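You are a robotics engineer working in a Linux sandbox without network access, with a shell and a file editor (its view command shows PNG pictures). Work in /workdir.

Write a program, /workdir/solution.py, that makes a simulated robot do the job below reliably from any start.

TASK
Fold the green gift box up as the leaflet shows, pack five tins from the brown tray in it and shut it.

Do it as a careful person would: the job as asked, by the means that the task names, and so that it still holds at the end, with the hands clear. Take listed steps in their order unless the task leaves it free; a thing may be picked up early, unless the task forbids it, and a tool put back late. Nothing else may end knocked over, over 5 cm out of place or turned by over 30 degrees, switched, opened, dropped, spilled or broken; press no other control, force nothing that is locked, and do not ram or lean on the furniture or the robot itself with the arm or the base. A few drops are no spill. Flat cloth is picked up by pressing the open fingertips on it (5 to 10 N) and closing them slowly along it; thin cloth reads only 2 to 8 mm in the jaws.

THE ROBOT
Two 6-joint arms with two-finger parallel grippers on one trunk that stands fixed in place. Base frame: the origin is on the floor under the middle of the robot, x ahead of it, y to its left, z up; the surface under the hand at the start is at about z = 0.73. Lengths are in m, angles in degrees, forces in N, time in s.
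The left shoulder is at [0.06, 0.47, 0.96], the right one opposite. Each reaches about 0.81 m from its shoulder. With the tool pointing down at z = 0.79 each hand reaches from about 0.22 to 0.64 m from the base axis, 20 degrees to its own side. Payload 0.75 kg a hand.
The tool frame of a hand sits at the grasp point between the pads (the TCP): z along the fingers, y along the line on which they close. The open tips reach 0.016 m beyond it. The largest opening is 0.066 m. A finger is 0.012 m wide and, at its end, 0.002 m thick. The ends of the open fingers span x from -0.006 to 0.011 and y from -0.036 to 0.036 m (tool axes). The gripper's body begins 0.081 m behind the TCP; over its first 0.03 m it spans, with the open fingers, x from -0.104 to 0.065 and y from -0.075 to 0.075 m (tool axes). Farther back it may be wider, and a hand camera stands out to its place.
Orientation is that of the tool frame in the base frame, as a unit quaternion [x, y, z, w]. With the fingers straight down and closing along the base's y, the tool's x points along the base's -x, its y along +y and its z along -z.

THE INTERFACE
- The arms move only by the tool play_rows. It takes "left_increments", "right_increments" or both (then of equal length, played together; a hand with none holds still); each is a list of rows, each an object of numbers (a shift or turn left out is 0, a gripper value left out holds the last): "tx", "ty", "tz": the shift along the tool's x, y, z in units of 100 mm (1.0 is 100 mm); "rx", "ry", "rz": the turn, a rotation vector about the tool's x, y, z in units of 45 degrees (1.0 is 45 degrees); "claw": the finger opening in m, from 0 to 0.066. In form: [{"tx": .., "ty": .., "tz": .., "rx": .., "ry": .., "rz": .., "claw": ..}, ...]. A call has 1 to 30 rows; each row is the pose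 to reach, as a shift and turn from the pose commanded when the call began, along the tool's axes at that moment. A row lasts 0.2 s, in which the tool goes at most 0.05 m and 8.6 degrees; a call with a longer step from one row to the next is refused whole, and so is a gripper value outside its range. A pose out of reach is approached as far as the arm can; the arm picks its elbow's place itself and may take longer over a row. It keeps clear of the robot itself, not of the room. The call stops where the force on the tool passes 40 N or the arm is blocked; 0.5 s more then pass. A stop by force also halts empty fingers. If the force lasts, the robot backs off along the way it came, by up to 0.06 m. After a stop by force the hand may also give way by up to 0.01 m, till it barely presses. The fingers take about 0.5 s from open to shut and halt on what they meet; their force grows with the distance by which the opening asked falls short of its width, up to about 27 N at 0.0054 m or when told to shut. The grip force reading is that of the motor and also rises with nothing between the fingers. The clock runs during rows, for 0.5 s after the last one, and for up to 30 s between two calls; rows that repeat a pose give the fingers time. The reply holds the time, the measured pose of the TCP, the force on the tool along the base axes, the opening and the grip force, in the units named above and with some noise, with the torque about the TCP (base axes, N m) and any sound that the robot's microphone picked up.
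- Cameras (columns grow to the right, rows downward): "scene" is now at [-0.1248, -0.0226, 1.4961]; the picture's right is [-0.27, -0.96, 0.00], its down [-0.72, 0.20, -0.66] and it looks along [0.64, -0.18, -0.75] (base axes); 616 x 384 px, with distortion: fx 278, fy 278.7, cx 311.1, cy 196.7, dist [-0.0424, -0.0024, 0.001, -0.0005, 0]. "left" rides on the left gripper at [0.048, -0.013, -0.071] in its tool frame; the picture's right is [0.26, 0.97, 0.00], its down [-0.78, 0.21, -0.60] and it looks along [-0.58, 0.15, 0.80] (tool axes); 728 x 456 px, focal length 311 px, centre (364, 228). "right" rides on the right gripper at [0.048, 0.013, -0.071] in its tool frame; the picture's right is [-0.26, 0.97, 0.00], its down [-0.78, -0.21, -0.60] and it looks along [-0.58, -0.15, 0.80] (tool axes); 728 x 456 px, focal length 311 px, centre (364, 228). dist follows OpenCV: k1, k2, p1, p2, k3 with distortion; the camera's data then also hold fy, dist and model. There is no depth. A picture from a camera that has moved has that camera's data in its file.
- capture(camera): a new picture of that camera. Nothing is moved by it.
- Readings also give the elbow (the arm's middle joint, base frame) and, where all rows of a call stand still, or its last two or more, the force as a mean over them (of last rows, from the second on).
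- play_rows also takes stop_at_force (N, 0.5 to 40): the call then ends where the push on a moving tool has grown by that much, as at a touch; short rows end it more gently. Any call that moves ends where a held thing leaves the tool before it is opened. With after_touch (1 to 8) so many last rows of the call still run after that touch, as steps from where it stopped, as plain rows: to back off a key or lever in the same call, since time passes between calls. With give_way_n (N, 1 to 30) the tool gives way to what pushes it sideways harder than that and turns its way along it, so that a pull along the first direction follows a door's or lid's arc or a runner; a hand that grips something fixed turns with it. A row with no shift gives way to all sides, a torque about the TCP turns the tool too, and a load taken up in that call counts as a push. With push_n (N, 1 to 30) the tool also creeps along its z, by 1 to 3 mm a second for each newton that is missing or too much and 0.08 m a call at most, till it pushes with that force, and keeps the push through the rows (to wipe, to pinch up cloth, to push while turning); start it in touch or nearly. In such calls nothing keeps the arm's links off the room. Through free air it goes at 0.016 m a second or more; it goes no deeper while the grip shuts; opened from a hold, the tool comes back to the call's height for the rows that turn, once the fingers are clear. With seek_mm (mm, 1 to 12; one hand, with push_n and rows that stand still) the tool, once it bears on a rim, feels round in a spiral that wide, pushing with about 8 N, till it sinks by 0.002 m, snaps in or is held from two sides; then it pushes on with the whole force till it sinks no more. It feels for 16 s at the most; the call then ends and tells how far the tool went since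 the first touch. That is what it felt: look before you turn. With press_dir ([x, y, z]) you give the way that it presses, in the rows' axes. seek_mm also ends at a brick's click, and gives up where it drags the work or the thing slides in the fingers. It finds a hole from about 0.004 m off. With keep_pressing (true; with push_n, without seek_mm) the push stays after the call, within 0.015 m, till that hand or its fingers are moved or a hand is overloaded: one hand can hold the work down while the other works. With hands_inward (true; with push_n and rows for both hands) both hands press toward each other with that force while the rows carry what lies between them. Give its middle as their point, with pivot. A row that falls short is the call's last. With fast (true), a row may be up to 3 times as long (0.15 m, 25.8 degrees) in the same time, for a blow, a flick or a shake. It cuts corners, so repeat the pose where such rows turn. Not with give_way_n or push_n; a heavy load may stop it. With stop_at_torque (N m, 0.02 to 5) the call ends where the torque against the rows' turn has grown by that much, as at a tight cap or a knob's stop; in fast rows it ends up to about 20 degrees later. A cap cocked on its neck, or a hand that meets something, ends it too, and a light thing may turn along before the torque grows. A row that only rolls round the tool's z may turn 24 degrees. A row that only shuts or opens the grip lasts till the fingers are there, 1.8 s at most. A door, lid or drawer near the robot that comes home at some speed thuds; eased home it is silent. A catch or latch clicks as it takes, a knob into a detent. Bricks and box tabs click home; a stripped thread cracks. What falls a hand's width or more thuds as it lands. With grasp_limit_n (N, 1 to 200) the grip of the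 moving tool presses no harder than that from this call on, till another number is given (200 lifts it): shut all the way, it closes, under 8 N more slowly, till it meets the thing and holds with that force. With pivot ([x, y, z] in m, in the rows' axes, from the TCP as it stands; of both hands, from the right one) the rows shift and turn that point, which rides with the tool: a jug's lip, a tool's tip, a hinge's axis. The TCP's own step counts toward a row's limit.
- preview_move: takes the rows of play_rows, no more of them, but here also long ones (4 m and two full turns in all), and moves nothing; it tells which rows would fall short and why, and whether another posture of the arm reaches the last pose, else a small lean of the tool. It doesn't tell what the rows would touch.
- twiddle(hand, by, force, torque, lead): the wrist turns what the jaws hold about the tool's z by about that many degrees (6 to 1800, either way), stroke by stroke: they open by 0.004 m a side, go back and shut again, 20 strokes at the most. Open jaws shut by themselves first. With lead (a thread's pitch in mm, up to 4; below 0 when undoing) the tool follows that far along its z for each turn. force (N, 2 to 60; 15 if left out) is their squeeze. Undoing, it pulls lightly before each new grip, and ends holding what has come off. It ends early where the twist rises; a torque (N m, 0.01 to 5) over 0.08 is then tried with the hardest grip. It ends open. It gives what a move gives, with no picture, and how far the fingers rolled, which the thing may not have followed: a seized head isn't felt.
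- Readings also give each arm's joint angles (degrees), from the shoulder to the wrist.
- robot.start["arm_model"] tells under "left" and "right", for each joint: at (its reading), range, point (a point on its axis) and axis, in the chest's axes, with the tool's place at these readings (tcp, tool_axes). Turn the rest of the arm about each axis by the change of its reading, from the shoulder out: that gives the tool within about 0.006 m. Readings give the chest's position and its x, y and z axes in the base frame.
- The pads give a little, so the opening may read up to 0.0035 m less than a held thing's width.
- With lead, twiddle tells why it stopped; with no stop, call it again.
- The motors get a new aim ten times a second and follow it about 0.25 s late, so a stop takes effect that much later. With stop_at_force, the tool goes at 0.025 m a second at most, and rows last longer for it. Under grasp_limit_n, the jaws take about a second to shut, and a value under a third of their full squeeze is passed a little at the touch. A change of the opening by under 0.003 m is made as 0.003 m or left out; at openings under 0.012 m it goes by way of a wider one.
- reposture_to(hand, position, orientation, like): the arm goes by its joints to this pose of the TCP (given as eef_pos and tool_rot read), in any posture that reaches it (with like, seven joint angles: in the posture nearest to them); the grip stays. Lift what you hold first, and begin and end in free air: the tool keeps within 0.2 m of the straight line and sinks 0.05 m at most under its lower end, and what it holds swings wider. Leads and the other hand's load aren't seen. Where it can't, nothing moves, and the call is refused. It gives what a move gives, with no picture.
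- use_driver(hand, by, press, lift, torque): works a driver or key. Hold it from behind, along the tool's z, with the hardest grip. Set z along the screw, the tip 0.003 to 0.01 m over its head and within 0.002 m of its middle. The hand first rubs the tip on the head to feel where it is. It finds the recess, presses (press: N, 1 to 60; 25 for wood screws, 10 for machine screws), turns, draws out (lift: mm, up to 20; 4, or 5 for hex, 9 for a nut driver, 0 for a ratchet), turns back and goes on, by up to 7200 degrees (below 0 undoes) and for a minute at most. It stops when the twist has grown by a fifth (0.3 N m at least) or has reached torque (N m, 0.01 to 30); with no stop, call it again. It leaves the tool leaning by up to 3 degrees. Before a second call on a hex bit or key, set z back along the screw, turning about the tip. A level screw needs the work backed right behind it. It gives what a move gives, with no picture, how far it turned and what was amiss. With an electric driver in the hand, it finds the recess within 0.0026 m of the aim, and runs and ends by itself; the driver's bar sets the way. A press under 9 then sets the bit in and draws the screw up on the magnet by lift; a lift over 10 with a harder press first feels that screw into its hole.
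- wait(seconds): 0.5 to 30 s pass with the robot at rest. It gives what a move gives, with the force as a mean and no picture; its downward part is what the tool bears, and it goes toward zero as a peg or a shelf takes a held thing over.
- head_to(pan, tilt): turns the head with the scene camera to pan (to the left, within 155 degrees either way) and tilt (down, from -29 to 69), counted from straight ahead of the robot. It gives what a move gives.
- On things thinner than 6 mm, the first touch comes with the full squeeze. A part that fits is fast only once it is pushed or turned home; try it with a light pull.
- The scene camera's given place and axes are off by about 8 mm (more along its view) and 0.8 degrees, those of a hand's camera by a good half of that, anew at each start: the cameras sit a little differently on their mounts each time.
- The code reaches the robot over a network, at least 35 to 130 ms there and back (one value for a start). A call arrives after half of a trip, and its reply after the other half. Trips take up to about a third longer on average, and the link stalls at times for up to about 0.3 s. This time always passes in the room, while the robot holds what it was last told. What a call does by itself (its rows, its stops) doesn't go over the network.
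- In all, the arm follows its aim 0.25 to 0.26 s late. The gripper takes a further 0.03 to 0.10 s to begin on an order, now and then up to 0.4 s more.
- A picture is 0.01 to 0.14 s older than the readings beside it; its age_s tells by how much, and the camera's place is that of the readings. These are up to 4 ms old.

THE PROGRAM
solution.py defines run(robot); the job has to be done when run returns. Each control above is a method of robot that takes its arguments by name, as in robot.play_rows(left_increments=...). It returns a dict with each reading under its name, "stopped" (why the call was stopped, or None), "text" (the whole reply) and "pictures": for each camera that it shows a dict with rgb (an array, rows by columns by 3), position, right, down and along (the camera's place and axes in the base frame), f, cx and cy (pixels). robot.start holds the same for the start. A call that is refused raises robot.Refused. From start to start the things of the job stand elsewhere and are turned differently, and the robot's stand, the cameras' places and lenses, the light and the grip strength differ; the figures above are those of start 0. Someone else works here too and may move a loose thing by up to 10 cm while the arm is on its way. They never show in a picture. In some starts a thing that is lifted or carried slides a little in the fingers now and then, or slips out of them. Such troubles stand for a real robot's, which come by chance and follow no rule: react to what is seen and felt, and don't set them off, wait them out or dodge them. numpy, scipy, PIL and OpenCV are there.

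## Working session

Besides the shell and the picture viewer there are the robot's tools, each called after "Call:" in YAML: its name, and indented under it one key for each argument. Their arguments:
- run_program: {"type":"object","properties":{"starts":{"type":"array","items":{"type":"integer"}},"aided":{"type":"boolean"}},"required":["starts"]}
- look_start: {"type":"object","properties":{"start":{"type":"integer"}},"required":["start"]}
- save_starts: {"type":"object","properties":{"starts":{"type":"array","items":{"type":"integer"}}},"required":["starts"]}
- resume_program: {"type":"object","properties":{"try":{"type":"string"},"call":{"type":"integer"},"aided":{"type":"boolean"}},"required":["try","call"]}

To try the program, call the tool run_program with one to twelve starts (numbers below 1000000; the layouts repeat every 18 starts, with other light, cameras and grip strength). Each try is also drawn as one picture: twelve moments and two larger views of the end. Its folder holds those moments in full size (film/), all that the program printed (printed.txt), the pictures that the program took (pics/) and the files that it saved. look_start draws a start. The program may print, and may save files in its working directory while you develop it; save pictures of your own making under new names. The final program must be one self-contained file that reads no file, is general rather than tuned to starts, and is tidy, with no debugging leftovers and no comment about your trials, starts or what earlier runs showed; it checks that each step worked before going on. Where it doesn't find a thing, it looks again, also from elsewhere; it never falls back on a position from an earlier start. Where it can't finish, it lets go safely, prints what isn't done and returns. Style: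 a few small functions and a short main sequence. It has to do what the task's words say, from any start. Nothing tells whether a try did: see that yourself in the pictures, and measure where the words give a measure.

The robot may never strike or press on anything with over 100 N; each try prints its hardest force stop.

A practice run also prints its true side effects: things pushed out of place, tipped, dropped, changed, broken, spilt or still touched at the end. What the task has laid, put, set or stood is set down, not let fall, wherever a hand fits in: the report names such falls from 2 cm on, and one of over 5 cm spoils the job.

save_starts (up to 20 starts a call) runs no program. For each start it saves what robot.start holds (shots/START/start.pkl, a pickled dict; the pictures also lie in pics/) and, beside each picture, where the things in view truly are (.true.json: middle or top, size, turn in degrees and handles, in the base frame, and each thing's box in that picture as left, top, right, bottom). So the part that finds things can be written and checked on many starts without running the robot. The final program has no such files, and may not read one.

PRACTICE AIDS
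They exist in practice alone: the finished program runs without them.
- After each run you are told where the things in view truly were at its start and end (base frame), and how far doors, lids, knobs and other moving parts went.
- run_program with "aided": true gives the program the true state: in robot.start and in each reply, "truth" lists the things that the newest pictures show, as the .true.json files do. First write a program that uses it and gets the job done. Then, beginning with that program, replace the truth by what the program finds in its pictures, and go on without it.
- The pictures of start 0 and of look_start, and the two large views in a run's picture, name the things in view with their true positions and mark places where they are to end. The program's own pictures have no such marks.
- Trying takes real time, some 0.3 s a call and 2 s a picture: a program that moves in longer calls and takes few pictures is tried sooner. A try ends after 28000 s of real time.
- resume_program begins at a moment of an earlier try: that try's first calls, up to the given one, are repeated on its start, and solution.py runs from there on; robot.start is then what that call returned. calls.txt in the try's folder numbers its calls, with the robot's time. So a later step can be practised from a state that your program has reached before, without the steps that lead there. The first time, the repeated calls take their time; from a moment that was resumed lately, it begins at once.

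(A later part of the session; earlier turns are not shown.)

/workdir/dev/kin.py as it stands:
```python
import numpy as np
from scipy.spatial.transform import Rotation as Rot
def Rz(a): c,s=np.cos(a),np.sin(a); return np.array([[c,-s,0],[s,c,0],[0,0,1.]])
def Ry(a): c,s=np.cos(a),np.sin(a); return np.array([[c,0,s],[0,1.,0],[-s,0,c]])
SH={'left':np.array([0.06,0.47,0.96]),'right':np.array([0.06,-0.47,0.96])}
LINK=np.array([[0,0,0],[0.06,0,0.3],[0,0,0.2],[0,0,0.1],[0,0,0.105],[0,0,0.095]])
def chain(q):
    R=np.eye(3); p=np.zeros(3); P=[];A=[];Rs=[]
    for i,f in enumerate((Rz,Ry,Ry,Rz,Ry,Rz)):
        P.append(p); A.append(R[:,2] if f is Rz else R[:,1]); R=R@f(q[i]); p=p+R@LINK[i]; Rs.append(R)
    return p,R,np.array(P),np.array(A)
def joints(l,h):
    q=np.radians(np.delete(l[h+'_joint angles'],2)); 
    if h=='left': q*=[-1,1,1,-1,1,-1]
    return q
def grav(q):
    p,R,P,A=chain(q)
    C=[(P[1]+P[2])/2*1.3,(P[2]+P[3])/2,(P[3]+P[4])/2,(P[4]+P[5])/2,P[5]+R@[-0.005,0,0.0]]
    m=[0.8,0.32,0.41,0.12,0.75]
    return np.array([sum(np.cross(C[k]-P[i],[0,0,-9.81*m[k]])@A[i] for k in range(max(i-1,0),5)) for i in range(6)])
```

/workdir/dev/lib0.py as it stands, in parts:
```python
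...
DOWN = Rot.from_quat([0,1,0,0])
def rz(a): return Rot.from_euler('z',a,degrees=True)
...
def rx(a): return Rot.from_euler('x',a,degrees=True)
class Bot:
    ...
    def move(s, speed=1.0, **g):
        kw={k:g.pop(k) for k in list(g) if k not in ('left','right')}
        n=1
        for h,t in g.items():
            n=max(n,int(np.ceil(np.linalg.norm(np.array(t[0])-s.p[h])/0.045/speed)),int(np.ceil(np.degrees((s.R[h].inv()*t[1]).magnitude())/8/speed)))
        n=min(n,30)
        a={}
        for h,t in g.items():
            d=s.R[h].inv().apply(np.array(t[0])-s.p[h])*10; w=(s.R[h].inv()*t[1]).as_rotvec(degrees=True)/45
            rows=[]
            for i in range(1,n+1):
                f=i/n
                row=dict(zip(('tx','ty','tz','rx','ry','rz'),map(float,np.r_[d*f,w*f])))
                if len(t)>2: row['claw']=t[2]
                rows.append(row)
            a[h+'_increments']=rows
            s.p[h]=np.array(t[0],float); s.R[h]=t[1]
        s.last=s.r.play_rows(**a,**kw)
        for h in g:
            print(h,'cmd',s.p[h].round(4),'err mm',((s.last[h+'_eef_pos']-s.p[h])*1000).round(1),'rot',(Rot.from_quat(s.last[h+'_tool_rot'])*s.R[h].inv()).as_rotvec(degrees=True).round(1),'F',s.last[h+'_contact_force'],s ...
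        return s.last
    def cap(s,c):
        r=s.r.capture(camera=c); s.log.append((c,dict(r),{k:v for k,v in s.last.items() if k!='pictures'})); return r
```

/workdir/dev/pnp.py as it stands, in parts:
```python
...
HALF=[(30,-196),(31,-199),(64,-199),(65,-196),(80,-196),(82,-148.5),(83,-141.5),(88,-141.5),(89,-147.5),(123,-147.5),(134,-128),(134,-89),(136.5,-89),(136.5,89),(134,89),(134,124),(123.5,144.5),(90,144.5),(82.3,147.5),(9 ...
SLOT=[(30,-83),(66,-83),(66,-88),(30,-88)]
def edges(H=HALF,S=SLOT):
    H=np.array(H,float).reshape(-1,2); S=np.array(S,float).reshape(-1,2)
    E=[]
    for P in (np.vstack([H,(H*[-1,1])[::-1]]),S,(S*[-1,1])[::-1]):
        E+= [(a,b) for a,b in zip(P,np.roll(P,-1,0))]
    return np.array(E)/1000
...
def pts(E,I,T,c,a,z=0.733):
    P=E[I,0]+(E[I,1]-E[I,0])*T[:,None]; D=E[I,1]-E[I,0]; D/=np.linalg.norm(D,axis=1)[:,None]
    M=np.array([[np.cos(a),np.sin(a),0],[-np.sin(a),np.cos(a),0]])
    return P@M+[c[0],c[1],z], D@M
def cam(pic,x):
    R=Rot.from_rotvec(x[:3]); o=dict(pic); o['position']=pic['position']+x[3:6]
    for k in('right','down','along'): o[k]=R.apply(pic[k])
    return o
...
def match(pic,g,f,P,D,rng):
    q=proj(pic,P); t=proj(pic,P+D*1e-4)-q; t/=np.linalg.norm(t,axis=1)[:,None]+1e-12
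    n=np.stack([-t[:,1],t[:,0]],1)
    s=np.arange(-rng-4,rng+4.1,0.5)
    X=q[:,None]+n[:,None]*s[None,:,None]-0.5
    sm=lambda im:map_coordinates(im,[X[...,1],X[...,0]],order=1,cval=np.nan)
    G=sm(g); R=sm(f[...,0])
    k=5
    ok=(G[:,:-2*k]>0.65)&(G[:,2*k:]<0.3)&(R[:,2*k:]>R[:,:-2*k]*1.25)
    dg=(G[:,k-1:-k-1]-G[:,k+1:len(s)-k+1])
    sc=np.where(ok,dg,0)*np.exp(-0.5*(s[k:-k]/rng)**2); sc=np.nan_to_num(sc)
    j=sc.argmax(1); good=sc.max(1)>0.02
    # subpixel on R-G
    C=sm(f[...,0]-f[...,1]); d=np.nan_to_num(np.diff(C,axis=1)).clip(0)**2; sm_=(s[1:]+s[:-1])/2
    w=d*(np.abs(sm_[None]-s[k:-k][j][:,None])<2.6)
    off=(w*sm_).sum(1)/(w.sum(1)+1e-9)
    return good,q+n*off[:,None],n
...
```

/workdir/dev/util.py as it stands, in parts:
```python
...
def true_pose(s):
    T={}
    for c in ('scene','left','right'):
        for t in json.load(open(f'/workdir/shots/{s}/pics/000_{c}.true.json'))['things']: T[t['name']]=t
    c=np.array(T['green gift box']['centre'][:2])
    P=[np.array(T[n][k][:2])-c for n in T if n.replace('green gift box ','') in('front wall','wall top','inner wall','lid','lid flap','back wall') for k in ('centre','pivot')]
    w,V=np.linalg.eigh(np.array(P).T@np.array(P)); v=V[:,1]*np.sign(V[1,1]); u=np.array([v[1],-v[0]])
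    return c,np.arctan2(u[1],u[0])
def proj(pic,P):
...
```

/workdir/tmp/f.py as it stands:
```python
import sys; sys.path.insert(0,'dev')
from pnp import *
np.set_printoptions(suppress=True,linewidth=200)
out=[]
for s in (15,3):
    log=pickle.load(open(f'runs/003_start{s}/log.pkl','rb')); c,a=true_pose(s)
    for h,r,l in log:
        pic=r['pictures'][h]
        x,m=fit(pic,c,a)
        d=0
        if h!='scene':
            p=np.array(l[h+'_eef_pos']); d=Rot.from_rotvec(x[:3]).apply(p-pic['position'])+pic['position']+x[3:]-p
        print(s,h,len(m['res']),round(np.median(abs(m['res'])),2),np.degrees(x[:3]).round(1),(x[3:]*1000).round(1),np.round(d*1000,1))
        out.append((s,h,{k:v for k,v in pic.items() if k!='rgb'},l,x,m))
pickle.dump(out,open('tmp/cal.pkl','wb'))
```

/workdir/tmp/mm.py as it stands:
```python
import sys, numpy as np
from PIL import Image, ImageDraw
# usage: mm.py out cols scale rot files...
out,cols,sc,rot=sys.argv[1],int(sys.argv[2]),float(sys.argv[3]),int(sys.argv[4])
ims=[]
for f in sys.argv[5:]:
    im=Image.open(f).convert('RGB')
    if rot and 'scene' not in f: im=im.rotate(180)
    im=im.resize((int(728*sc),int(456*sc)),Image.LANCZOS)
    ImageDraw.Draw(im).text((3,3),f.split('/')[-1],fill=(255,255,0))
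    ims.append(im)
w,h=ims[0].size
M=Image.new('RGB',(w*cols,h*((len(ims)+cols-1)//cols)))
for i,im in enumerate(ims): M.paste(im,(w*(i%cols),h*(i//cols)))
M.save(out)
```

```bash
cd /workdir && python3 - <<'E'
import re
s=open('dev/pnp.py').read()
s=re.sub(r'HALF=\[.*','HALF=[(30,-196),(31,-199),(64,-199),(65,-196),(80.4,-196),(83.3,-148.5),(83.3,-141.5),(88,-141.5),(89,-148),(124,-148),(134,-128),(134,-89),(136,-89),(136,89),(134,89),(134,125),(124,145),(90,145),(82.9,146.3),(99.1,154.8),(112.4,171.9),(123.5,193.2),(123.5,290.8),(82.8,306.7),(82.3,314),(76.8,314),(65.2,355.2)]',s,1)
s=s.replace('(66,-88),(30,-88)','(66,-87.3),(30,-87.3)').replace('off=(w*sm_).sum(1)/(w.sum(1)+1e-9)','off=(w*sm_).sum(1)/(w.sum(1)+1e-9)+0.2')
open('dev/pnp.py','w').write(s)
E
python3 tmp/f.py > tmp/f.txt; cat > tmp/em.py <<'E'
import sys; sys.path.insert(0,'dev')
from pnp import *
from kin import *
np.set_printoptions(suppress=True,linewidth=200)
D=pickle.load(open('tmp/cal.pkl','rb'))
for s in (15,3):
  for h in('left','right'):
    L=[]
    for d in D:
        if d[0]==s and d[1]==h:
            pic,l,x,m=d[2:]
            P,_=pts(edges(),m['I'],m['T'],*true_pose(s))
            ok=abs(m['res'])<0.5
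            f=lambda x:((proj(cam(pic,x),P)-m['q'])*m['n']).sum(1)[ok]
            J=np.array([(f(x+1e-6*e)-f(x))/1e-6 for e in np.eye(6)]).T
            C=np.linalg.inv(J.T@J)*0.3**2+np.diag([np.radians(0.03)**2]*3+[0.0002**2]*3)
            q=joints(l,h); p,R,Pj,A=chain(q); c=pic['position']-SH[h]
            Jq=np.vstack([A.T,np.cross(A,c-Pj).T])
            Jc=np.kron(np.eye(2),R)
            Jb=np.block([[np.eye(3),np.zeros((3,3))],[np.cross(np.eye(3),c).T,np.eye(3)]])
            L.append((x,np.linalg.cholesky(np.linalg.inv(C)).T,Jq,Jc,Jb,grav(q),q,l))
    d=np.radians(1)
    M={'off':lambda e:e[2]*2*d,'cam':lambda e:e[3]*([d*.5]*3+[0.004]*3),'flex':lambda e:(e[2]*e[5]/[1,4,3,0.7,0.7,0.1])[:,1:]*d,'lash':lambda e:(e[2]*np.tanh(e[5]/0.05))[:,1:]*d*.5,'base':lambda e:e[4]*([d*.5]*3+[0.004]*3),
       'gain':lambda e:e[2]*e[6]*0.02,'harm':lambda e:np.hstack([e[2]*np.sin(e[6]),e[2]*np.cos(e[6])])*d*.5,
       'fric':lambda e:e[2]*np.tanh((e[2][3:].T@e[7][h+'_contact_force']+e[2][:3].T@e[7][h+'_torque'])/[2,2,2,.3,.3,.1])*d*.5}
    for names in (['off','cam'],['off','cam','flex'],['off','cam','lash'],['off','cam','flex','lash'],['off','cam','flex','lash','base'],['off','cam','flex','lash','gain'],['off','cam','flex','lash','harm'],['off','cam','flex','lash','fric']):
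        X=[np.hstack([M[n](e) for n in names]) for e in L]
        A=np.vstack([e[1]@x for e,x in zip(L,X)]); b=np.concatenate([e[1]@e[0] for e in L])
        w=np.linalg.solve(A.T@A+np.eye(A.shape[1]),A.T@b)
        r=np.array([e[0]-x@w for e,x in zip(L,X)])
        print(s,h,names[2:],'chi',np.sqrt(np.mean((A@w-b)**2)).round(2),'deg',np.degrees(r[:,:3].std(0)).round(2),'mm',(r[:,3:].std(0)*1000).round(2), w.round(2) if len(names)==4 else '')
E
python3 tmp/em.py
```

```text
15 left [] chi 1.34 deg [0.07 0.08 0.03] mm [0.62 0.25 0.27] 
15 left ['flex'] chi 1.12 deg [0.04 0.08 0.04] mm [0.64 0.23 0.26] 
15 left ['lash'] chi 1.19 deg [0.05 0.08 0.03] mm [0.65 0.24 0.26] 
15 left ['flex', 'lash'] chi 1.12 deg [0.04 0.08 0.04] mm [0.64 0.22 0.26] [ 0.29 -0.04  0.   -0.77 -0.08 -1.46  0.03  0.35 -0.4   1.15 -0.3  -0.02 -0.01  0.18 -0.25 -0.17 -0.28 -0.01  0.    0.03  0.03 -0.11]
15 left ['flex', 'lash', 'base'] chi 0.89 deg [0.03 0.05 0.03] mm [0.35 0.2  0.29] 
15 left ['flex', 'lash', 'gain'] chi 1.02 deg [0.04 0.07 0.04] mm [0.5  0.23 0.24] 
15 left ['flex', 'lash', 'harm'] chi 0.98 deg [0.04 0.07 0.04] mm [0.49 0.22 0.25] 
15 left ['flex', 'lash', 'fric'] chi 1.1 deg [0.04 0.08 0.04] mm [0.62 0.23 0.26] 
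15 right [] chi 2.05 deg [0.05 0.06 0.08] mm [0.55 0.65 0.37] 
15 right ['flex'] chi 1.92 deg [0.05 0.08 0.06] mm [0.53 0.65 0.33] 
15 right ['lash'] chi 1.94 deg [0.06 0.07 0.06] mm [0.54 0.63 0.36] 
15 right ['flex', 'lash'] chi 1.9 deg [0.05 0.08 0.06] mm [0.53 0.65 0.33] [-0.33 -0.41  0.27  0.95 -0.31 -0.49 -0.43  0.25  0.2   0.54 -0.45 -2.5   0.07  0.52 -0.05 -0.05 -0.47 -0.1   0.07  0.01 -1.    0.1 ]
15 right ['flex', 'lash', 'base'] chi 0.86 deg [0.02 0.05 0.03] mm [0.26 0.28 0.21] 
15 right ['flex', 'lash', 'gain'] chi 1.5 deg [0.04 0.07 0.05] mm [0.42 0.45 0.5 ] 
15 right ['flex', 'lash', 'harm'] chi 1.46 deg [0.04 0.07 0.05] mm [0.42 0.45 0.48] 
15 right ['flex', 'lash', 'fric'] chi 1.87 deg [0.06 0.08 0.06] mm [0.51 0.63 0.33] 
3 left [] chi 5.22 deg [0.24 0.1  0.18] mm [1.53 2.86 2.2 ] 
3 left ['flex'] chi 4.55 deg [0.28 0.16 0.16] mm [1.54 2.79 1.61] 
3 left ['lash'] chi 5.07 deg [0.25 0.13 0.15] mm [1.49 2.85 2.21] 
3 left ['flex', 'lash'] chi 4.55 deg [0.28 0.16 0.16] mm [1.55 2.79 1.61] [-0.05  0.72 -0.38  0.89  1.05 -0.97 -1.16  0.16 -0.12 -3.11 -0.19  3.51 -0.68  0.16 -0.13 -0.4   0.34  0.18 -0.09  0.05  0.02  0.88]
3 left ['flex', 'lash', 'base'] chi 3.88 deg [0.23 0.09 0.15] mm [1.22 2.33 1.57] 
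3 left ['flex', 'lash', 'gain'] chi 4.1 deg [0.3  0.14 0.15] mm [1.18 2.76 1.5 ] 
3 left ['flex', 'lash', 'harm'] chi 4.03 deg [0.29 0.15 0.14] mm [1.2  2.73 1.49] 
3 left ['flex', 'lash', 'fric'] chi 4.49 deg [0.28 0.16 0.15] mm [1.56 2.74 1.62] 
3 right [] chi 2.48 deg [0.08 0.35 0.05] mm [1.88 0.58 0.8 ] 
3 right ['flex'] chi 2.35 deg [0.07 0.36 0.05] mm [1.9  0.56 0.75] 
3 right ['lash'] chi 2.44 deg [0.07 0.36 0.04] mm [1.89 0.56 0.79] 
3 right ['flex', 'lash'] chi 2.35 deg [0.07 0.36 0.05] mm [1.9  0.56 0.75] [ 0.73  0.12 -0.24 -1.99 -0.65 -2.5  -0.59  0.06 -0.4  -0.05  0.18 -0.92 -0.1   0.76 -0.26  0.03  0.12  0.03 -0.06  0.05  0.17 -0.16]
3 right ['flex', 'lash', 'base'] chi 1.12 deg [0.04 0.31 0.02] mm [1.66 0.38 0.46] 
3 right ['flex', 'lash', 'gain'] chi 2.05 deg [0.08 0.34 0.05] mm [1.81 0.47 0.66] 
3 right ['flex', 'lash', 'harm'] chi 2.02 deg [0.07 0.34 0.05] mm [1.83 0.46 0.68] 
3 right ['flex', 'lash', 'fric'] chi 2.29 deg [0.06 0.36 0.05] mm [1.89 0.54 0.77] <stdin>:3: DeprecationWarning: 'count' is passed as positional argument
```

```bash
cd /workdir && sed -i 's/\[0.06,0,0.3\]/[0.05955,0,0.3]/' dev/kin.py && cat > dev/e3.py <<'E'
import io, contextlib
def run(robot):
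  b=Bot(robot); L=[]
  with contextlib.redirect_stdout(io.StringIO()):
    rng=np.random.default_rng(1)
    for base in ({'left':([0.36,0.2,0.80],rz(-30)*DOWN),'right':([0.36,-0.1,0.82],rz(30)*DOWN)},{'left':([0.33,0.4,0.82],rx(-25)*rz(-30)*DOWN),'right':([0.38,0.08,0.80],rx(35)*rz(60)*DOWN)}):
        b.move(**base)
        o={h:np.zeros(6) for h in base}
        for k in range(45):
            g={}
            for h in base:
                sc=rng.choice([0.2,0.5,1.0]); o[h]=o[h]*(1-0.4*sc)+rng.normal(0,1,6)*sc*[.012,.012,.009,3,3,3]
                g[h]=(base[h][0]+o[h][:3],Rot.from_rotvec(o[h][3:],degrees=True)*base[h][1])
            r=b.move(speed=rng.choice([1,0.25]),**g); L.append(('m',{h:(b.p[h],b.R[h].as_matrix()) for h in base},r))
            if k%5==0: L.append(('w',{h:(b.p[h],b.R[h].as_matrix()) for h in base},robot.wait(seconds=1)))
    pickle.dump(L,open('id.pkl','wb'))
    # gripper shape
    b.move(left=([0.36,0.25,0.95],DOWN),right=([0.36,-0.1,0.95],rz(90)*DOWN))
    b.move(right=([0.36,0.0,0.88],rx(62)*rz(90)*DOWN))
    for yaw,w in ((0,0.066),(-45,0.066),(-90,0.066),(-90,0.0),(-135,0.0),(-180,0.0),(-90,0),(0,0),(90,0.03)):
        b.move(left=([0.37,0.17,0.76],rz(yaw)*DOWN,w)); b.last=robot.wait(seconds=0.5); b.cap('right')
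    pickle.dump(b.log,open('log.pkl','wb'))
E
cat dev/lib0.py dev/e3.py > solution.py
```

```text
(no output)
```

Call:
run_program:
  starts: [15]

```text
start 15: the program ran to its end; ended at 151 s after 139 calls; force stops 0; side effects: none; picture: runs/004_start15/film.png
truly, at the start (base frame, m): green gift box middle [0.392, 0.157, 0.731], turned -4.0 degrees; tin middle [0.371, -0.242, 0.749], turned 58.0 degrees; green gift box inside top [0.392, 0.159, 0.733], turned -4.0 degrees; tin middle [0.374, -0.171, 0.749], turned 83.0 degrees; tin middle [0.435, -0.209, 0.749], turned 33.0 degrees; tin middle [0.311, -0.203, 0.749], turned 108.0 degrees; tin middle [0.432, -0.281, 0.749], turned 8.0 degrees; brown tray middle [0.388, -0.216, 0.737], turned 58.0 degrees; green gift box front wall middle [0.383, 0.041, 0.731], turned to -0.0 degrees (shut 90.0, open 0.0); green gift box wall top middle [0.381, 0.012, 0.731], turned to -0.0 degrees (shut 90.0, open 0.0); green gift box left front ear middle [0.272, 0.048, 0.731], turned to -0.0 degrees (shut 90.0, open 0.0); green gift box inner wall middle [0.379, -0.015, 0.731], turned to 0.0 degrees (shut 90.0, open 0.0); green gift box left side middle [0.28, 0.165, 0.731], turned to 0.0 degrees (shut 90.0, open 0.0); green gift box right front ear middle [0.495, 0.032, 0.731], turned to -0.0 degrees (shut 90.0, open 0.0); green gift box right side middle [0.503, 0.149, 0.731], turned to 0.0 degrees (shut 90.0, open 0.0); green gift box back wall middle [0.4, 0.274, 0.731], turned to -0.0 degrees (shut 90.0, open 0.0)
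truly, at the end (base frame, m): green gift box middle [0.392, 0.157, 0.731], turned -4.0 degrees; tin middle [0.371, -0.242, 0.749], turned 58.0 degrees; green gift box inside top [0.392, 0.159, 0.733], turned -4.0 degrees; tin middle [0.374, -0.171, 0.749], turned 83.0 degrees; tin middle [0.435, -0.209, 0.749], turned 33.0 degrees; tin middle [0.311, -0.203, 0.749], turned 108.0 degrees; tin middle [0.432, -0.281, 0.749], turned 8.0 degrees; green gift box left side middle [0.28, 0.165, 0.731], turned to 0.0 degrees (shut 90.0, open 0.0); green gift box back wall middle [0.4, 0.274, 0.731], turned to -0.0 degrees (shut 90.0, open 0.0); green gift box front wall middle [0.383, 0.041, 0.731], turned to -0.0 degrees (shut 90.0, open 0.0); green gift box right side middle [0.503, 0.149, 0.731], turned to 0.0 degrees (shut 90.0, open 0.0); green gift box left back ear middle [0.289, 0.281, 0.731], turned to 0.0 degrees (shut 90.0, open 0.0); green gift box inner wall middle [0.379, -0.015, 0.731], turned to 0.0 degrees (shut 90.0, open 0.0); green gift box wall top middle [0.381, 0.012, 0.731], turned to -0.0 degrees (shut 90.0, open 0.0); green gift box left front ear middle [0.272, 0.048, 0.731], turned to -0.0 degrees (shut 90.0, open 0.0); green gift box right back ear middle [0.511, 0.265, 0.731], turned to 0.0 degrees (shut 90.0, open 0.0)
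truly, parts that move: green gift box front wall turns from 90 (shut) to 0 (open) degrees: -0 at the start, -0 to -0 on the way, -0 at the end; green gift box wall top turns from 90 (shut) to 0 (open) degrees: -0 at the start, -0 to -0 on the way, -0 at the end; green gift box left front ear turns from 90 (shut) to 0 (open) degrees: -0 at the start, -0 to -0 on the way, -0 at the end; green gift box inner wall turns from 90 (shut) to 0 (open) degrees: 0 at the start, 0 to 0 on the way, 0 at the end; green gift box left side turns from 90 (shut) to 0 (open) degrees: 0 at the start, 0 to 0 on the way, 0 at the end; green gift box right front ear turns from 90 (shut) to 0 (open) degrees: -0 at the start, -0 to -0 on the way, -0 at the end; green gift box right side turns from 90 (shut) to 0 (open) degrees: 0 at the start, 0 to 0 on the way, 0 at the end; green gift box back wall turns from 90 (shut) to 0 (open) degrees: -0 at the start, -0 to -0 on the way, -0 at the end
```

```bash
cd /workdir; cat >> dev/kin.py <<'E'
def jac(q):
    p,R,P,A=chain(q); return np.vstack([np.cross(A,p-P).T,A.T])
def ik(h,p,R,q):
    for _ in range(6):
        p0,R0,_,_=chain(q); q=q+np.linalg.solve(jac(q),np.r_[p-SH[h]-p0,Rot.from_matrix(R@R0.T).as_rotvec()])
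    return q
def meas(l,h):
    q=joints(l,h); p0,R0,_,_=chain(q); W=np.r_[[1/0.0001]*3,[1/0.0008]*3]
    e=np.r_[l[h+'_eef_pos']-SH[h]-p0,Rot.from_matrix(Rot.from_quat(l[h+'_tool_rot']).as_matrix()@R0.T).as_rotvec()]
    return q+np.linalg.lstsq(np.vstack([W[:,None]*jac(q),np.eye(6)/0.0006]),np.r_[W*e,np.zeros(6)],rcond=None)[0]
E
cat > tmp/id.py <<'E'
import sys,pickle; sys.path.insert(0,'dev')
from kin import *
np.set_printoptions(suppress=True,linewidth=200,formatter={'float':lambda x:f'{x:5.2f}'})
L=pickle.load(open('runs/004_start15/id.pkl','rb'))
for h in('left','right'):
    q0=None;E=[];T=[];DQ=[]
    for i,(k,c,r) in enumerate(L):
        q=meas(r,h); qc=ik(h,*c[h],q); tau=jac(q).T@np.r_[r[h+'_contact_force'],r[h+'_torque']]
        if q0 is not None:
            if h=='left' and i<24: print(k,'dq',np.degrees(q-q0),'err',np.degrees(qc-q),'tau',tau)
            E.append(np.degrees(qc-q));T.append(tau);DQ.append(np.degrees(q-q0))
        q0=q
    E,T,DQ=map(np.array,(E,T,DQ))
    for j in range(6):
        a=np.polyfit(E[:,j],T[:,j],1); print(h,j,'kp/deg',a,'res',np.std(T[:,j]-np.polyval(a,E[:,j])).round(3),end=' | ')
        for sl in (slice(0,53),slice(54,None)):
            for sg in(1,-1):
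                m=DQ[sl,j]*sg>0.3; print(np.round([E[sl][m,j].mean(),E[sl][m,j].std()],2),end='')
        print()
E
python3 tmp/id.py;  P=runs/004_start15/pics; python3 tmp/mm.py tmp/a.jpg 2 1 1 $(ls $P/*right.png | sed -n '2p;4p;5p;7p;9p;10p')
```

```text
w dq [ 0.01  0.09 -0.13  0.01  0.07  0.00] err [ 0.28  0.43 -0.04  0.50  0.01 -0.11] tau [-0.38  0.25  2.55 -0.24  1.41 -0.04]
m dq [-0.05 -1.58  4.39  0.98 -4.73 -0.62] err [-0.06 -1.08  0.60  0.53 -0.09 -0.19] tau [ 0.12  0.25 -3.34 -0.06 -2.02 -0.08]
m dq [ 0.93 -3.29  0.79 -2.80 -0.07 -2.99] err [ 0.35 -1.14  0.55  0.27  0.11 -0.33] tau [-0.14  0.36 -2.96  0.02 -1.89  0.07]
m dq [-0.72  0.75  0.32 -0.07 -0.78  0.89] err [-0.14  0.33  0.26  0.25  0.25 -0.30] tau [-0.02 -1.32 -0.75  0.04  0.04  0.02]
m dq [ 0.23  0.10  2.17 -1.38 -2.04  1.90] err [ 0.12 -1.13  0.73  0.19 -0.10 -0.02] tau [-0.45  0.39 -2.90 -0.07 -1.71  0.06]
m dq [-1.93 -3.40  3.38  2.29 -1.09 -4.59] err [-0.50 -1.04  0.36  0.93  0.28 -1.38] tau [ 0.17  0.45 -2.96 -0.08 -1.76 -0.08]
w dq [ 0.00 -0.07  0.11  0.07 -0.01 -0.02] err [-0.50 -0.97  0.25  0.86  0.29 -1.37] tau [ 0.36  0.49 -2.49  0.03 -1.48 -0.06]
m dq [-4.54  0.01 -2.28  4.75  3.50 -6.57] err [-0.25  0.44 -0.83  0.25  0.91 -0.42] tau [ 0.16  0.36  2.77 -0.10  1.44 -0.06]
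m dq [ 0.25  0.01  0.71 -3.14 -1.37  3.90] err [ 0.20 -0.29  0.44 -0.11  0.11  0.27] tau [-0.56 -0.39 -2.46 -0.06 -1.18  0.06]
m dq [ 0.71 -0.06 -0.23 -1.18  0.69  1.59] err [ 0.01  0.48 -0.42  0.28  0.30 -0.17] tau [-0.28  0.61  2.76  0.04  1.31  0.09]
m dq [-0.57 -5.07  5.35  0.91 -3.21 -2.89] err [-0.31 -1.05  0.62  0.78  0.09 -0.64] tau [ 0.31  0.20 -3.01  0.03 -1.72 -0.06]
m dq [ 0.30  2.13 -1.32  0.48 -3.40 -3.21] err [ 0.08  0.47 -0.60  0.48  0.24 -0.38] tau [ 0.00  0.64  3.08 -0.09  1.73 -0.05]
w dq [-0.01  0.18 -0.23  0.04 -0.02  0.03] err [ 0.09  0.30 -0.37  0.44  0.26 -0.41] tau [ 0.14  0.13  2.39 -0.09  1.47 -0.08]
m dq [ 0.30  0.06 -0.01  0.06 -0.59  0.78] err [ 0.18  0.25  0.32  0.09 -0.02  0.10] tau [-0.32 -0.95  0.09 -0.07  0.46  0.01]
m dq [ 0.79  1.70 -2.82  1.72  5.36  1.62] err [ 0.17  0.56 -0.67  0.32  0.58 -0.19] tau [-0.14  0.29  3.10 -0.18  1.61 -0.04]
m dq [-0.88  4.23 -7.66  0.37  9.04 -0.31] err [-0.21  0.85 -0.93  0.35  0.73 -0.36] tau [-0.02  0.47  3.00 -0.20  1.65 -0.06]
m dq [ 6.13 -3.09  6.33 -10.07 -7.78 19.18] err [ 0.02 -0.83  0.60 -0.17 -0.27 -0.01] tau [ 0.11  0.47 -2.79  0.08 -1.70  0.09]
m dq [ 1.17  1.03 -2.00 -3.28  2.30  4.24] err [ 0.09  0.74 -0.83  0.07  0.57 -0.29] tau [-0.76  0.87  3.63  0.11  1.78  0.07]
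w dq [-0.00  0.05 -0.16 -0.00  0.09 -0.00] err [ 0.09  0.69 -0.68  0.08  0.48 -0.29] tau [-0.40  0.75  3.18  0.14  1.54  0.03]
m dq [ 0.03  1.04 -1.36  0.17  1.22 -0.91] err [-0.23  0.82 -0.79  0.64  0.59 -0.63] tau [ 0.27  0.54  3.10  0.20  1.54 -0.05]
m dq [ 2.66  1.16 -0.05 -4.61 -2.43  4.27] err [ 0.05  0.38  0.59  0.17 -0.41 -0.29] tau [ 0.16 -1.88 -1.50 -0.01 -0.15  0.05]
m dq [-0.67  2.23 -2.08  4.06  0.12 -5.09] err [-0.28  0.88 -0.76  0.82  0.31 -0.49] tau [-0.19 -0.08  2.57  0.02  1.47 -0.05]
m dq [-0.01  0.27 -0.21 -0.23  0.80  3.20] err [ 0.10  0.57 -0.42  0.67  0.13 -0.59] tau [-0.30  0.40  2.68  0.15  1.37  0.02]
left 0 kp/deg [-0.29  0.04] res 0.402 | [ 0.08  0.11][-0.23  0.11][ 0.35  0.15][-0.10  0.18]
left 1 kp/deg [-0.21  0.35] res 0.682 | [ 0.61  0.17][-0.99  0.10][ 0.10  0.20][-0.86  0.13]
left 2 kp/deg [-4.56  0.04] res 1.168 | [ 0.48  0.16][-0.58  0.22][ 0.44  0.19][-0.47  0.23]
left 3 kp/deg [ 0.01 -0.00] res 0.232 | [ 0.66  0.22][ 0.16  0.18][ 1.59  0.27][ 1.02  0.30]
left 4 kp/deg [ 1.07  0.05] res 1.237 | [ 0.40  0.28][-0.07  0.21][-0.08  0.17][-0.58  0.24]
left 5 kp/deg [ 0.05  0.04] res 0.054 | [-0.21  0.26][-0.57  0.29][-0.77  0.31][-1.26  0.35]
right 0 kp/deg [-1.03 -0.19] res 0.764 | [ 0.13  0.11][-0.12  0.18][ 0.16  0.10][-0.09  0.11]
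right 1 kp/deg [-0.31  0.38] res 1.073 | [ 0.27  0.26][-1.51  0.15][ 0.17  0.15][-1.80  0.21]
right 2 kp/deg [-4.32  1.16] res 1.718 | [ 0.82  0.29][-0.19  0.32][ 0.80  0.38][-0.12  0.31]
right 3 kp/deg [-0.03  0.01] res 0.174 | [ 0.41  0.17][-0.09  0.12][ 1.03  0.30][ 0.52  0.25]
right 4 kp/deg [ 2.62  0.16] res 1.801 | [-0.08  0.22][-0.56  0.22][-0.20  0.27][-0.55  0.21]
right 5 kp/deg [ 0.03  0.00] res 0.058 | [ 0.12  0.20][-0.34  0.21][-0.26  0.34][-0.80  0.32]
```

View /workdir/tmp/a.jpg

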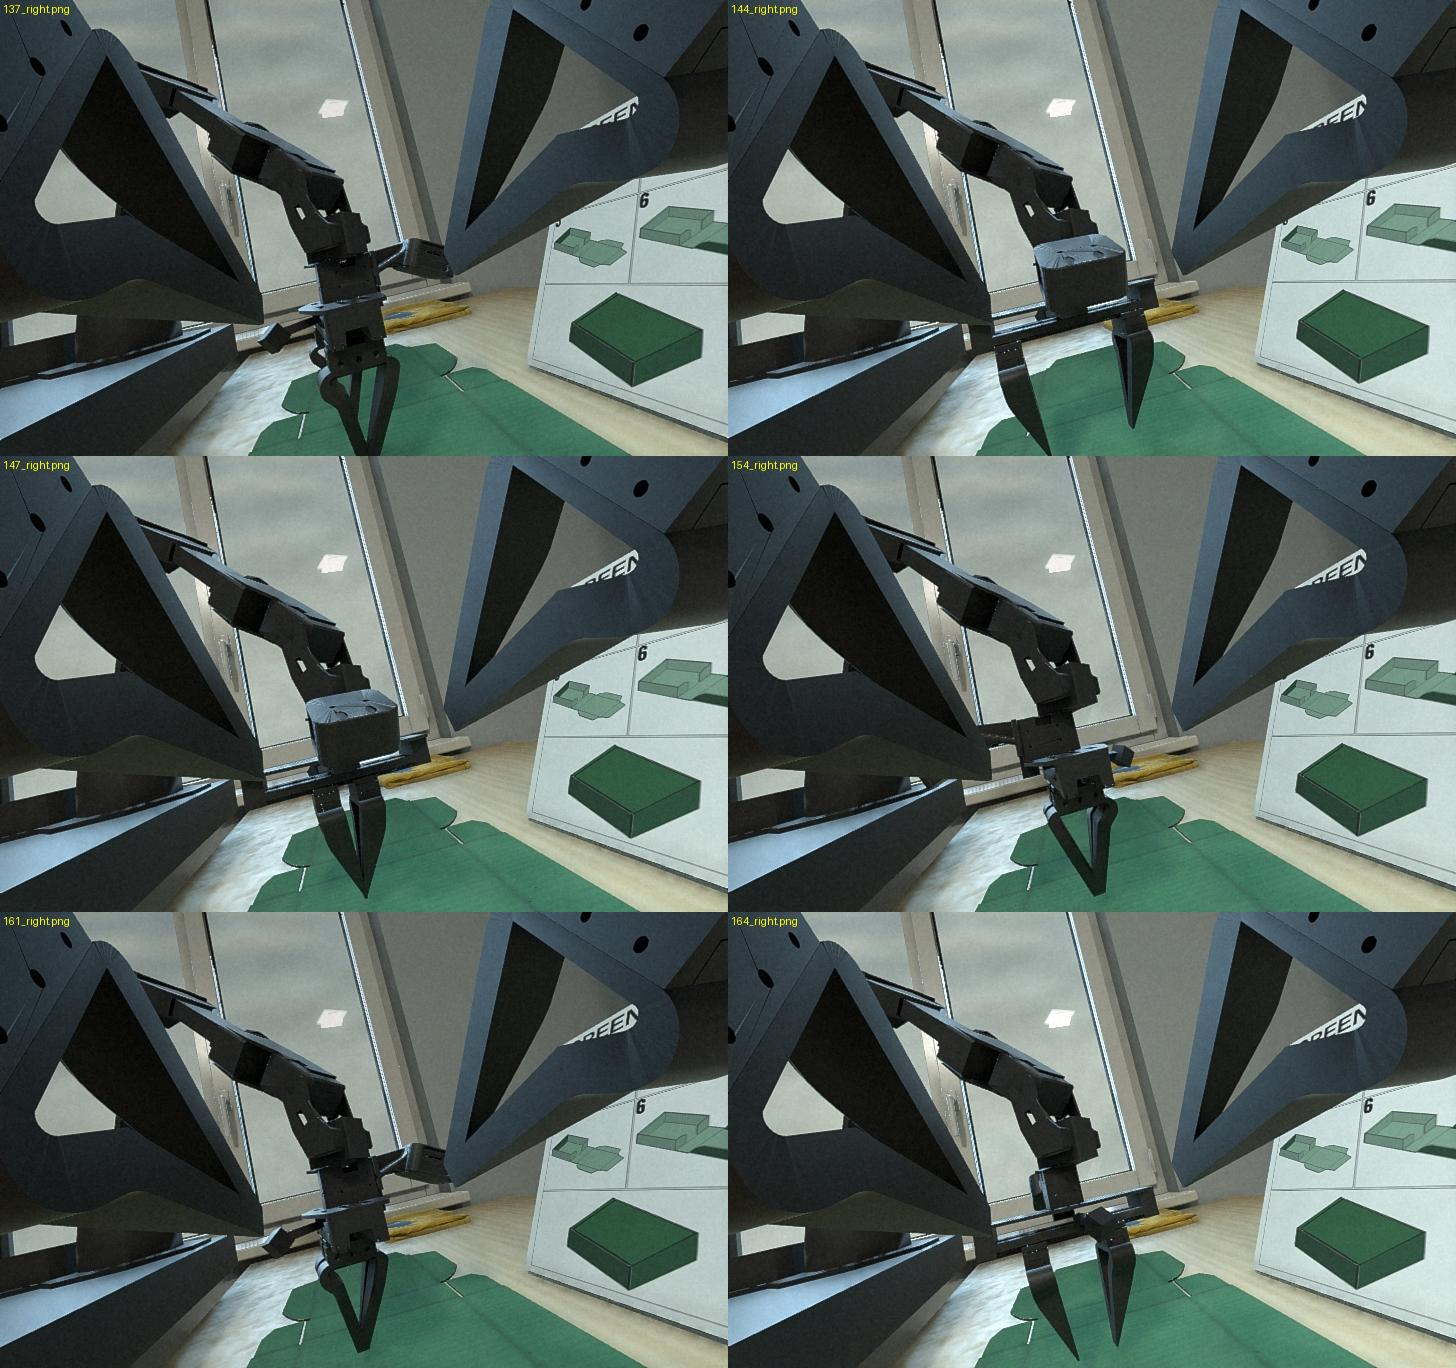

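```bash
cd /workdir && cat > tmp/id2.py <<'E'
import sys,pickle; sys.path.insert(0,'dev')
from kin import *
from scipy.optimize import least_squares
np.set_printoptions(suppress=True,linewidth=200,formatter={'float':lambda x:f'{x:5.2f}'})
L=pickle.load(open('runs/004_start15/id.pkl','rb'))
for h in('left','right'):
  for LL in (L[:54],L[54:]):
    Q=np.array([meas(r,h) for k,c,r in LL]); C=np.array([ik(h,*c[h],q) for (k,c,r),q in zip(LL,Q)]); K=np.array([k=='m' for k,c,r in LL])[1:]
    def f(z): return (Q[1:]-np.clip(Q[:-1],C[1:]-z[:6]-z[6:],C[1:]-z[:6]+z[6:]))[K]
    z=least_squares(lambda z:f(z).ravel(),np.r_[np.zeros(6),np.ones(6)*0.004]).x
    X=np.array([jac(q)@r for q,r in zip(Q[1:][K],f(z))])*([1000]*3+[57.3]*3)
    S=np.array([jac(q)@r for q,r in zip(Q[1:][K],np.diff(C,axis=0)[K])])*([1000]*3+[57.3]*3)
    print(h,np.degrees(Q[0]),'\n bias',np.degrees(z[:6]),'band',np.degrees(z[6:]),'\n cart std',X.std(0),'autocorr',np.array([np.corrcoef(X[1:,j],X[:-1,j])[0,1] for j in range(6)]),'\n corr step',np.array([np.corrcoef(X[:,j],S[:,j])[0,1] for j in range(6)]))
    n=np.linalg.norm(S[:,:3],axis=1); m=n<np.median(n); print(' small',n[m].mean().round(1),X[m].std(0),'big',n[~m].mean().round(1),X[~m].std(0))
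E
python3 tmp/id2.py
```

```text
left [-41.89 26.98 105.64  0.27 48.34 -11.21] 
 bias [-0.07 -0.20 -0.04  0.39  0.15 -0.39] band [ 0.18  0.81  0.52  0.26  0.24  0.18] 
 cart std [ 0.79  0.73  0.84  0.13  0.18  0.18] autocorr [ 0.17  0.07  0.20  0.02  0.28 -0.25] 
 corr step [-0.07  0.07  0.10 -0.14 -0.23 -0.01]
 small 5.9 [ 0.80  0.71  0.53  0.13  0.16  0.19] big 17.3 [ 0.75  0.75  1.04  0.13  0.19  0.18]
left [ 2.93 10.97 135.48 -38.33 45.80 64.36] 
 bias [ 0.12 -0.39 -0.01  1.30 -0.35 -1.03] band [ 0.23  0.48  0.44  0.33  0.25  0.27] 
 cart std [ 1.03  0.72  0.62  0.13  0.18  0.15] autocorr [ 0.24  0.36  0.37  0.14  0.08 -0.11] 
 corr step [ 0.13  0.14 -0.14 -0.06 -0.17  0.04]
 small 5.4 [ 1.11  0.54  0.58  0.13  0.21  0.17] big 20.3 [ 0.91  0.86  0.65  0.13  0.15  0.14]
right [50.66 34.98 85.13  0.26 60.33 21.20] 
 bias [ 0.02 -0.61  0.32  0.16 -0.31 -0.12] band [ 0.16  0.92  0.52  0.24  0.25  0.23] 
 cart std [ 0.75  1.10  0.95  0.14  0.15  0.16] autocorr [ 0.14  0.15  0.20 -0.08 -0.14  0.18] 
 corr step [ 0.21 -0.27  0.08  0.15 -0.12  0.11]
 small 3.1 [ 0.63  0.70  0.76  0.13  0.14  0.15] big 14.5 [ 0.85  1.38  1.00  0.15  0.16  0.16]
right [53.61 51.69 64.81 32.51 39.19 -27.67] 
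 bias [ 0.03 -0.82  0.37  0.77 -0.36 -0.53] band [ 0.17  0.99  0.51  0.27  0.19  0.27] 
 cart std [ 0.99  1.00  1.39  0.19  0.17  0.16] autocorr [-0.08 -0.05 -0.09 -0.44 -0.11 -0.01] 
 corr step [-0.03  0.01  0.07 -0.03 -0.41 -0.12]
 small 4.2 [ 0.72  0.98  1.44  0.19  0.17  0.14] big 19.1 [ 1.19  0.92  1.24  0.18  0.14  0.17]
```

```bash
cd /workdir && cat > tmp/fg.py <<'E'
import sys,pickle; sys.path.insert(0,'dev')
from kin import *
from util import *
np.set_printoptions(suppress=True,linewidth=200)
tiles=[]
def mount(pic,l,h):
    R=Rot.from_quat(l[h+'_tool_rot']).inv(); o=dict(pic); o['position']=R.apply(pic['position']-l[h+'_eef_pos'])
    for k in('right','down','along'): o[k]=R.apply(pic[k])
    return o
for s in range(18):
    d=pickle.load(open(f'shots/{s}/start.pkl','rb'))
    for h in('left','right'):
        m=mount(d['pictures'][h],d,h)
        if h=='left': print(s,m['position'].round(3),m['along'].round(2),m['f'],m['rgb'].shape,d['pictures']['scene']['f'],d['pictures']['scene']['rgb'].shape)
        for sg in(-1,1):
            Z,X=np.meshgrid(np.arange(-0.02,0.03,0.0004),np.arange(-0.022,0.026,0.0004),indexing='ij')
            q=proj(m,np.stack([X,X*0+sg*0.033,Z],-1)).astype(np.float32)-0.5
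            t=cv2.remap(m['rgb'],q[...,0],q[...,1],cv2.INTER_LINEAR); t=(255*(t/255)**0.6).astype(np.uint8)
            cv2.line(t,(40,90),(70,90),(255,0,0)); tiles.append(t)
cv2.imwrite('tmp/a.png',np.vstack([np.hstack(tiles[i:i+12]) for i in range(0,72,12)])[...,::-1])
E
python3 tmp/fg.py
```

```text
0 [ 0.048 -0.013 -0.071] [-0.58  0.15  0.8 ] 310.8 (456, 728, 3) 278.0 (384, 616, 3)
1 [ 0.048 -0.013 -0.071] [-0.58  0.15  0.8 ] 310.8 (456, 728, 3) 325.2 (384, 616, 3)
2 [ 0.048 -0.013 -0.071] [-0.58  0.15  0.8 ] 310.8 (456, 728, 3) 343.6 (384, 616, 3)
3 [ 0.048 -0.013 -0.071] [-0.58  0.15  0.8 ] 310.8 (456, 728, 3) 291.7 (384, 616, 3)
4 [ 0.047 -0.013 -0.071] [-0.58  0.15  0.8 ] 310.8 (456, 728, 3) 297.2 (384, 616, 3)
5 [ 0.047 -0.012 -0.071] [-0.58  0.15  0.8 ] 310.8 (456, 728, 3) 289.2 (384, 616, 3)
6 [ 0.048 -0.012 -0.071] [-0.58  0.15  0.8 ] 310.8 (456, 728, 3) 306.0 (384, 616, 3)
7 [ 0.048 -0.013 -0.071] [-0.58  0.15  0.8 ] 310.8 (456, 728, 3) 321.6 (384, 616, 3)
8 [ 0.048 -0.013 -0.071] [-0.58  0.15  0.8 ] 310.8 (456, 728, 3) 322.8 (384, 616, 3)
9 [ 0.047 -0.013 -0.071] [-0.58  0.15  0.8 ] 310.8 (456, 728, 3) 293.6 (384, 616, 3)
10 [ 0.048 -0.012 -0.071] [-0.58  0.15  0.8 ] 310.8 (456, 728, 3) 286.6 (384, 616, 3)
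11 [ 0.048 -0.013 -0.071] [-0.57  0.15  0.8 ] 310.8 (456, 728, 3) 290.4 (384, 616, 3)
12 [ 0.047 -0.013 -0.071] [-0.58  0.15  0.8 ] 310.8 (456, 728, 3) 323.3 (384, 616, 3)
13 [ 0.048 -0.013 -0.071] [-0.58  0.15  0.8 ] 310.8 (456, 728, 3) 269.9 (384, 616, 3)
14 [ 0.048 -0.013 -0.071] [-0.58  0.15  0.8 ] 310.8 (456, 728, 3) 292.0 (384, 616, 3)
15 [ 0.048 -0.013 -0.071] [-0.58  0.15  0.8 ] 310.8 (456, 728, 3) 281.4 (384, 616, 3)
16 [ 0.048 -0.013 -0.071] [-0.58  0.15  0.8 ] 310.8 (456, 728, 3) 328.1 (384, 616, 3)
17 [ 0.048 -0.013 -0.071] [-0.58  0.15  0.8 ] 310.8 (456, 728, 3) 270.6 (384, 616, 3)
```

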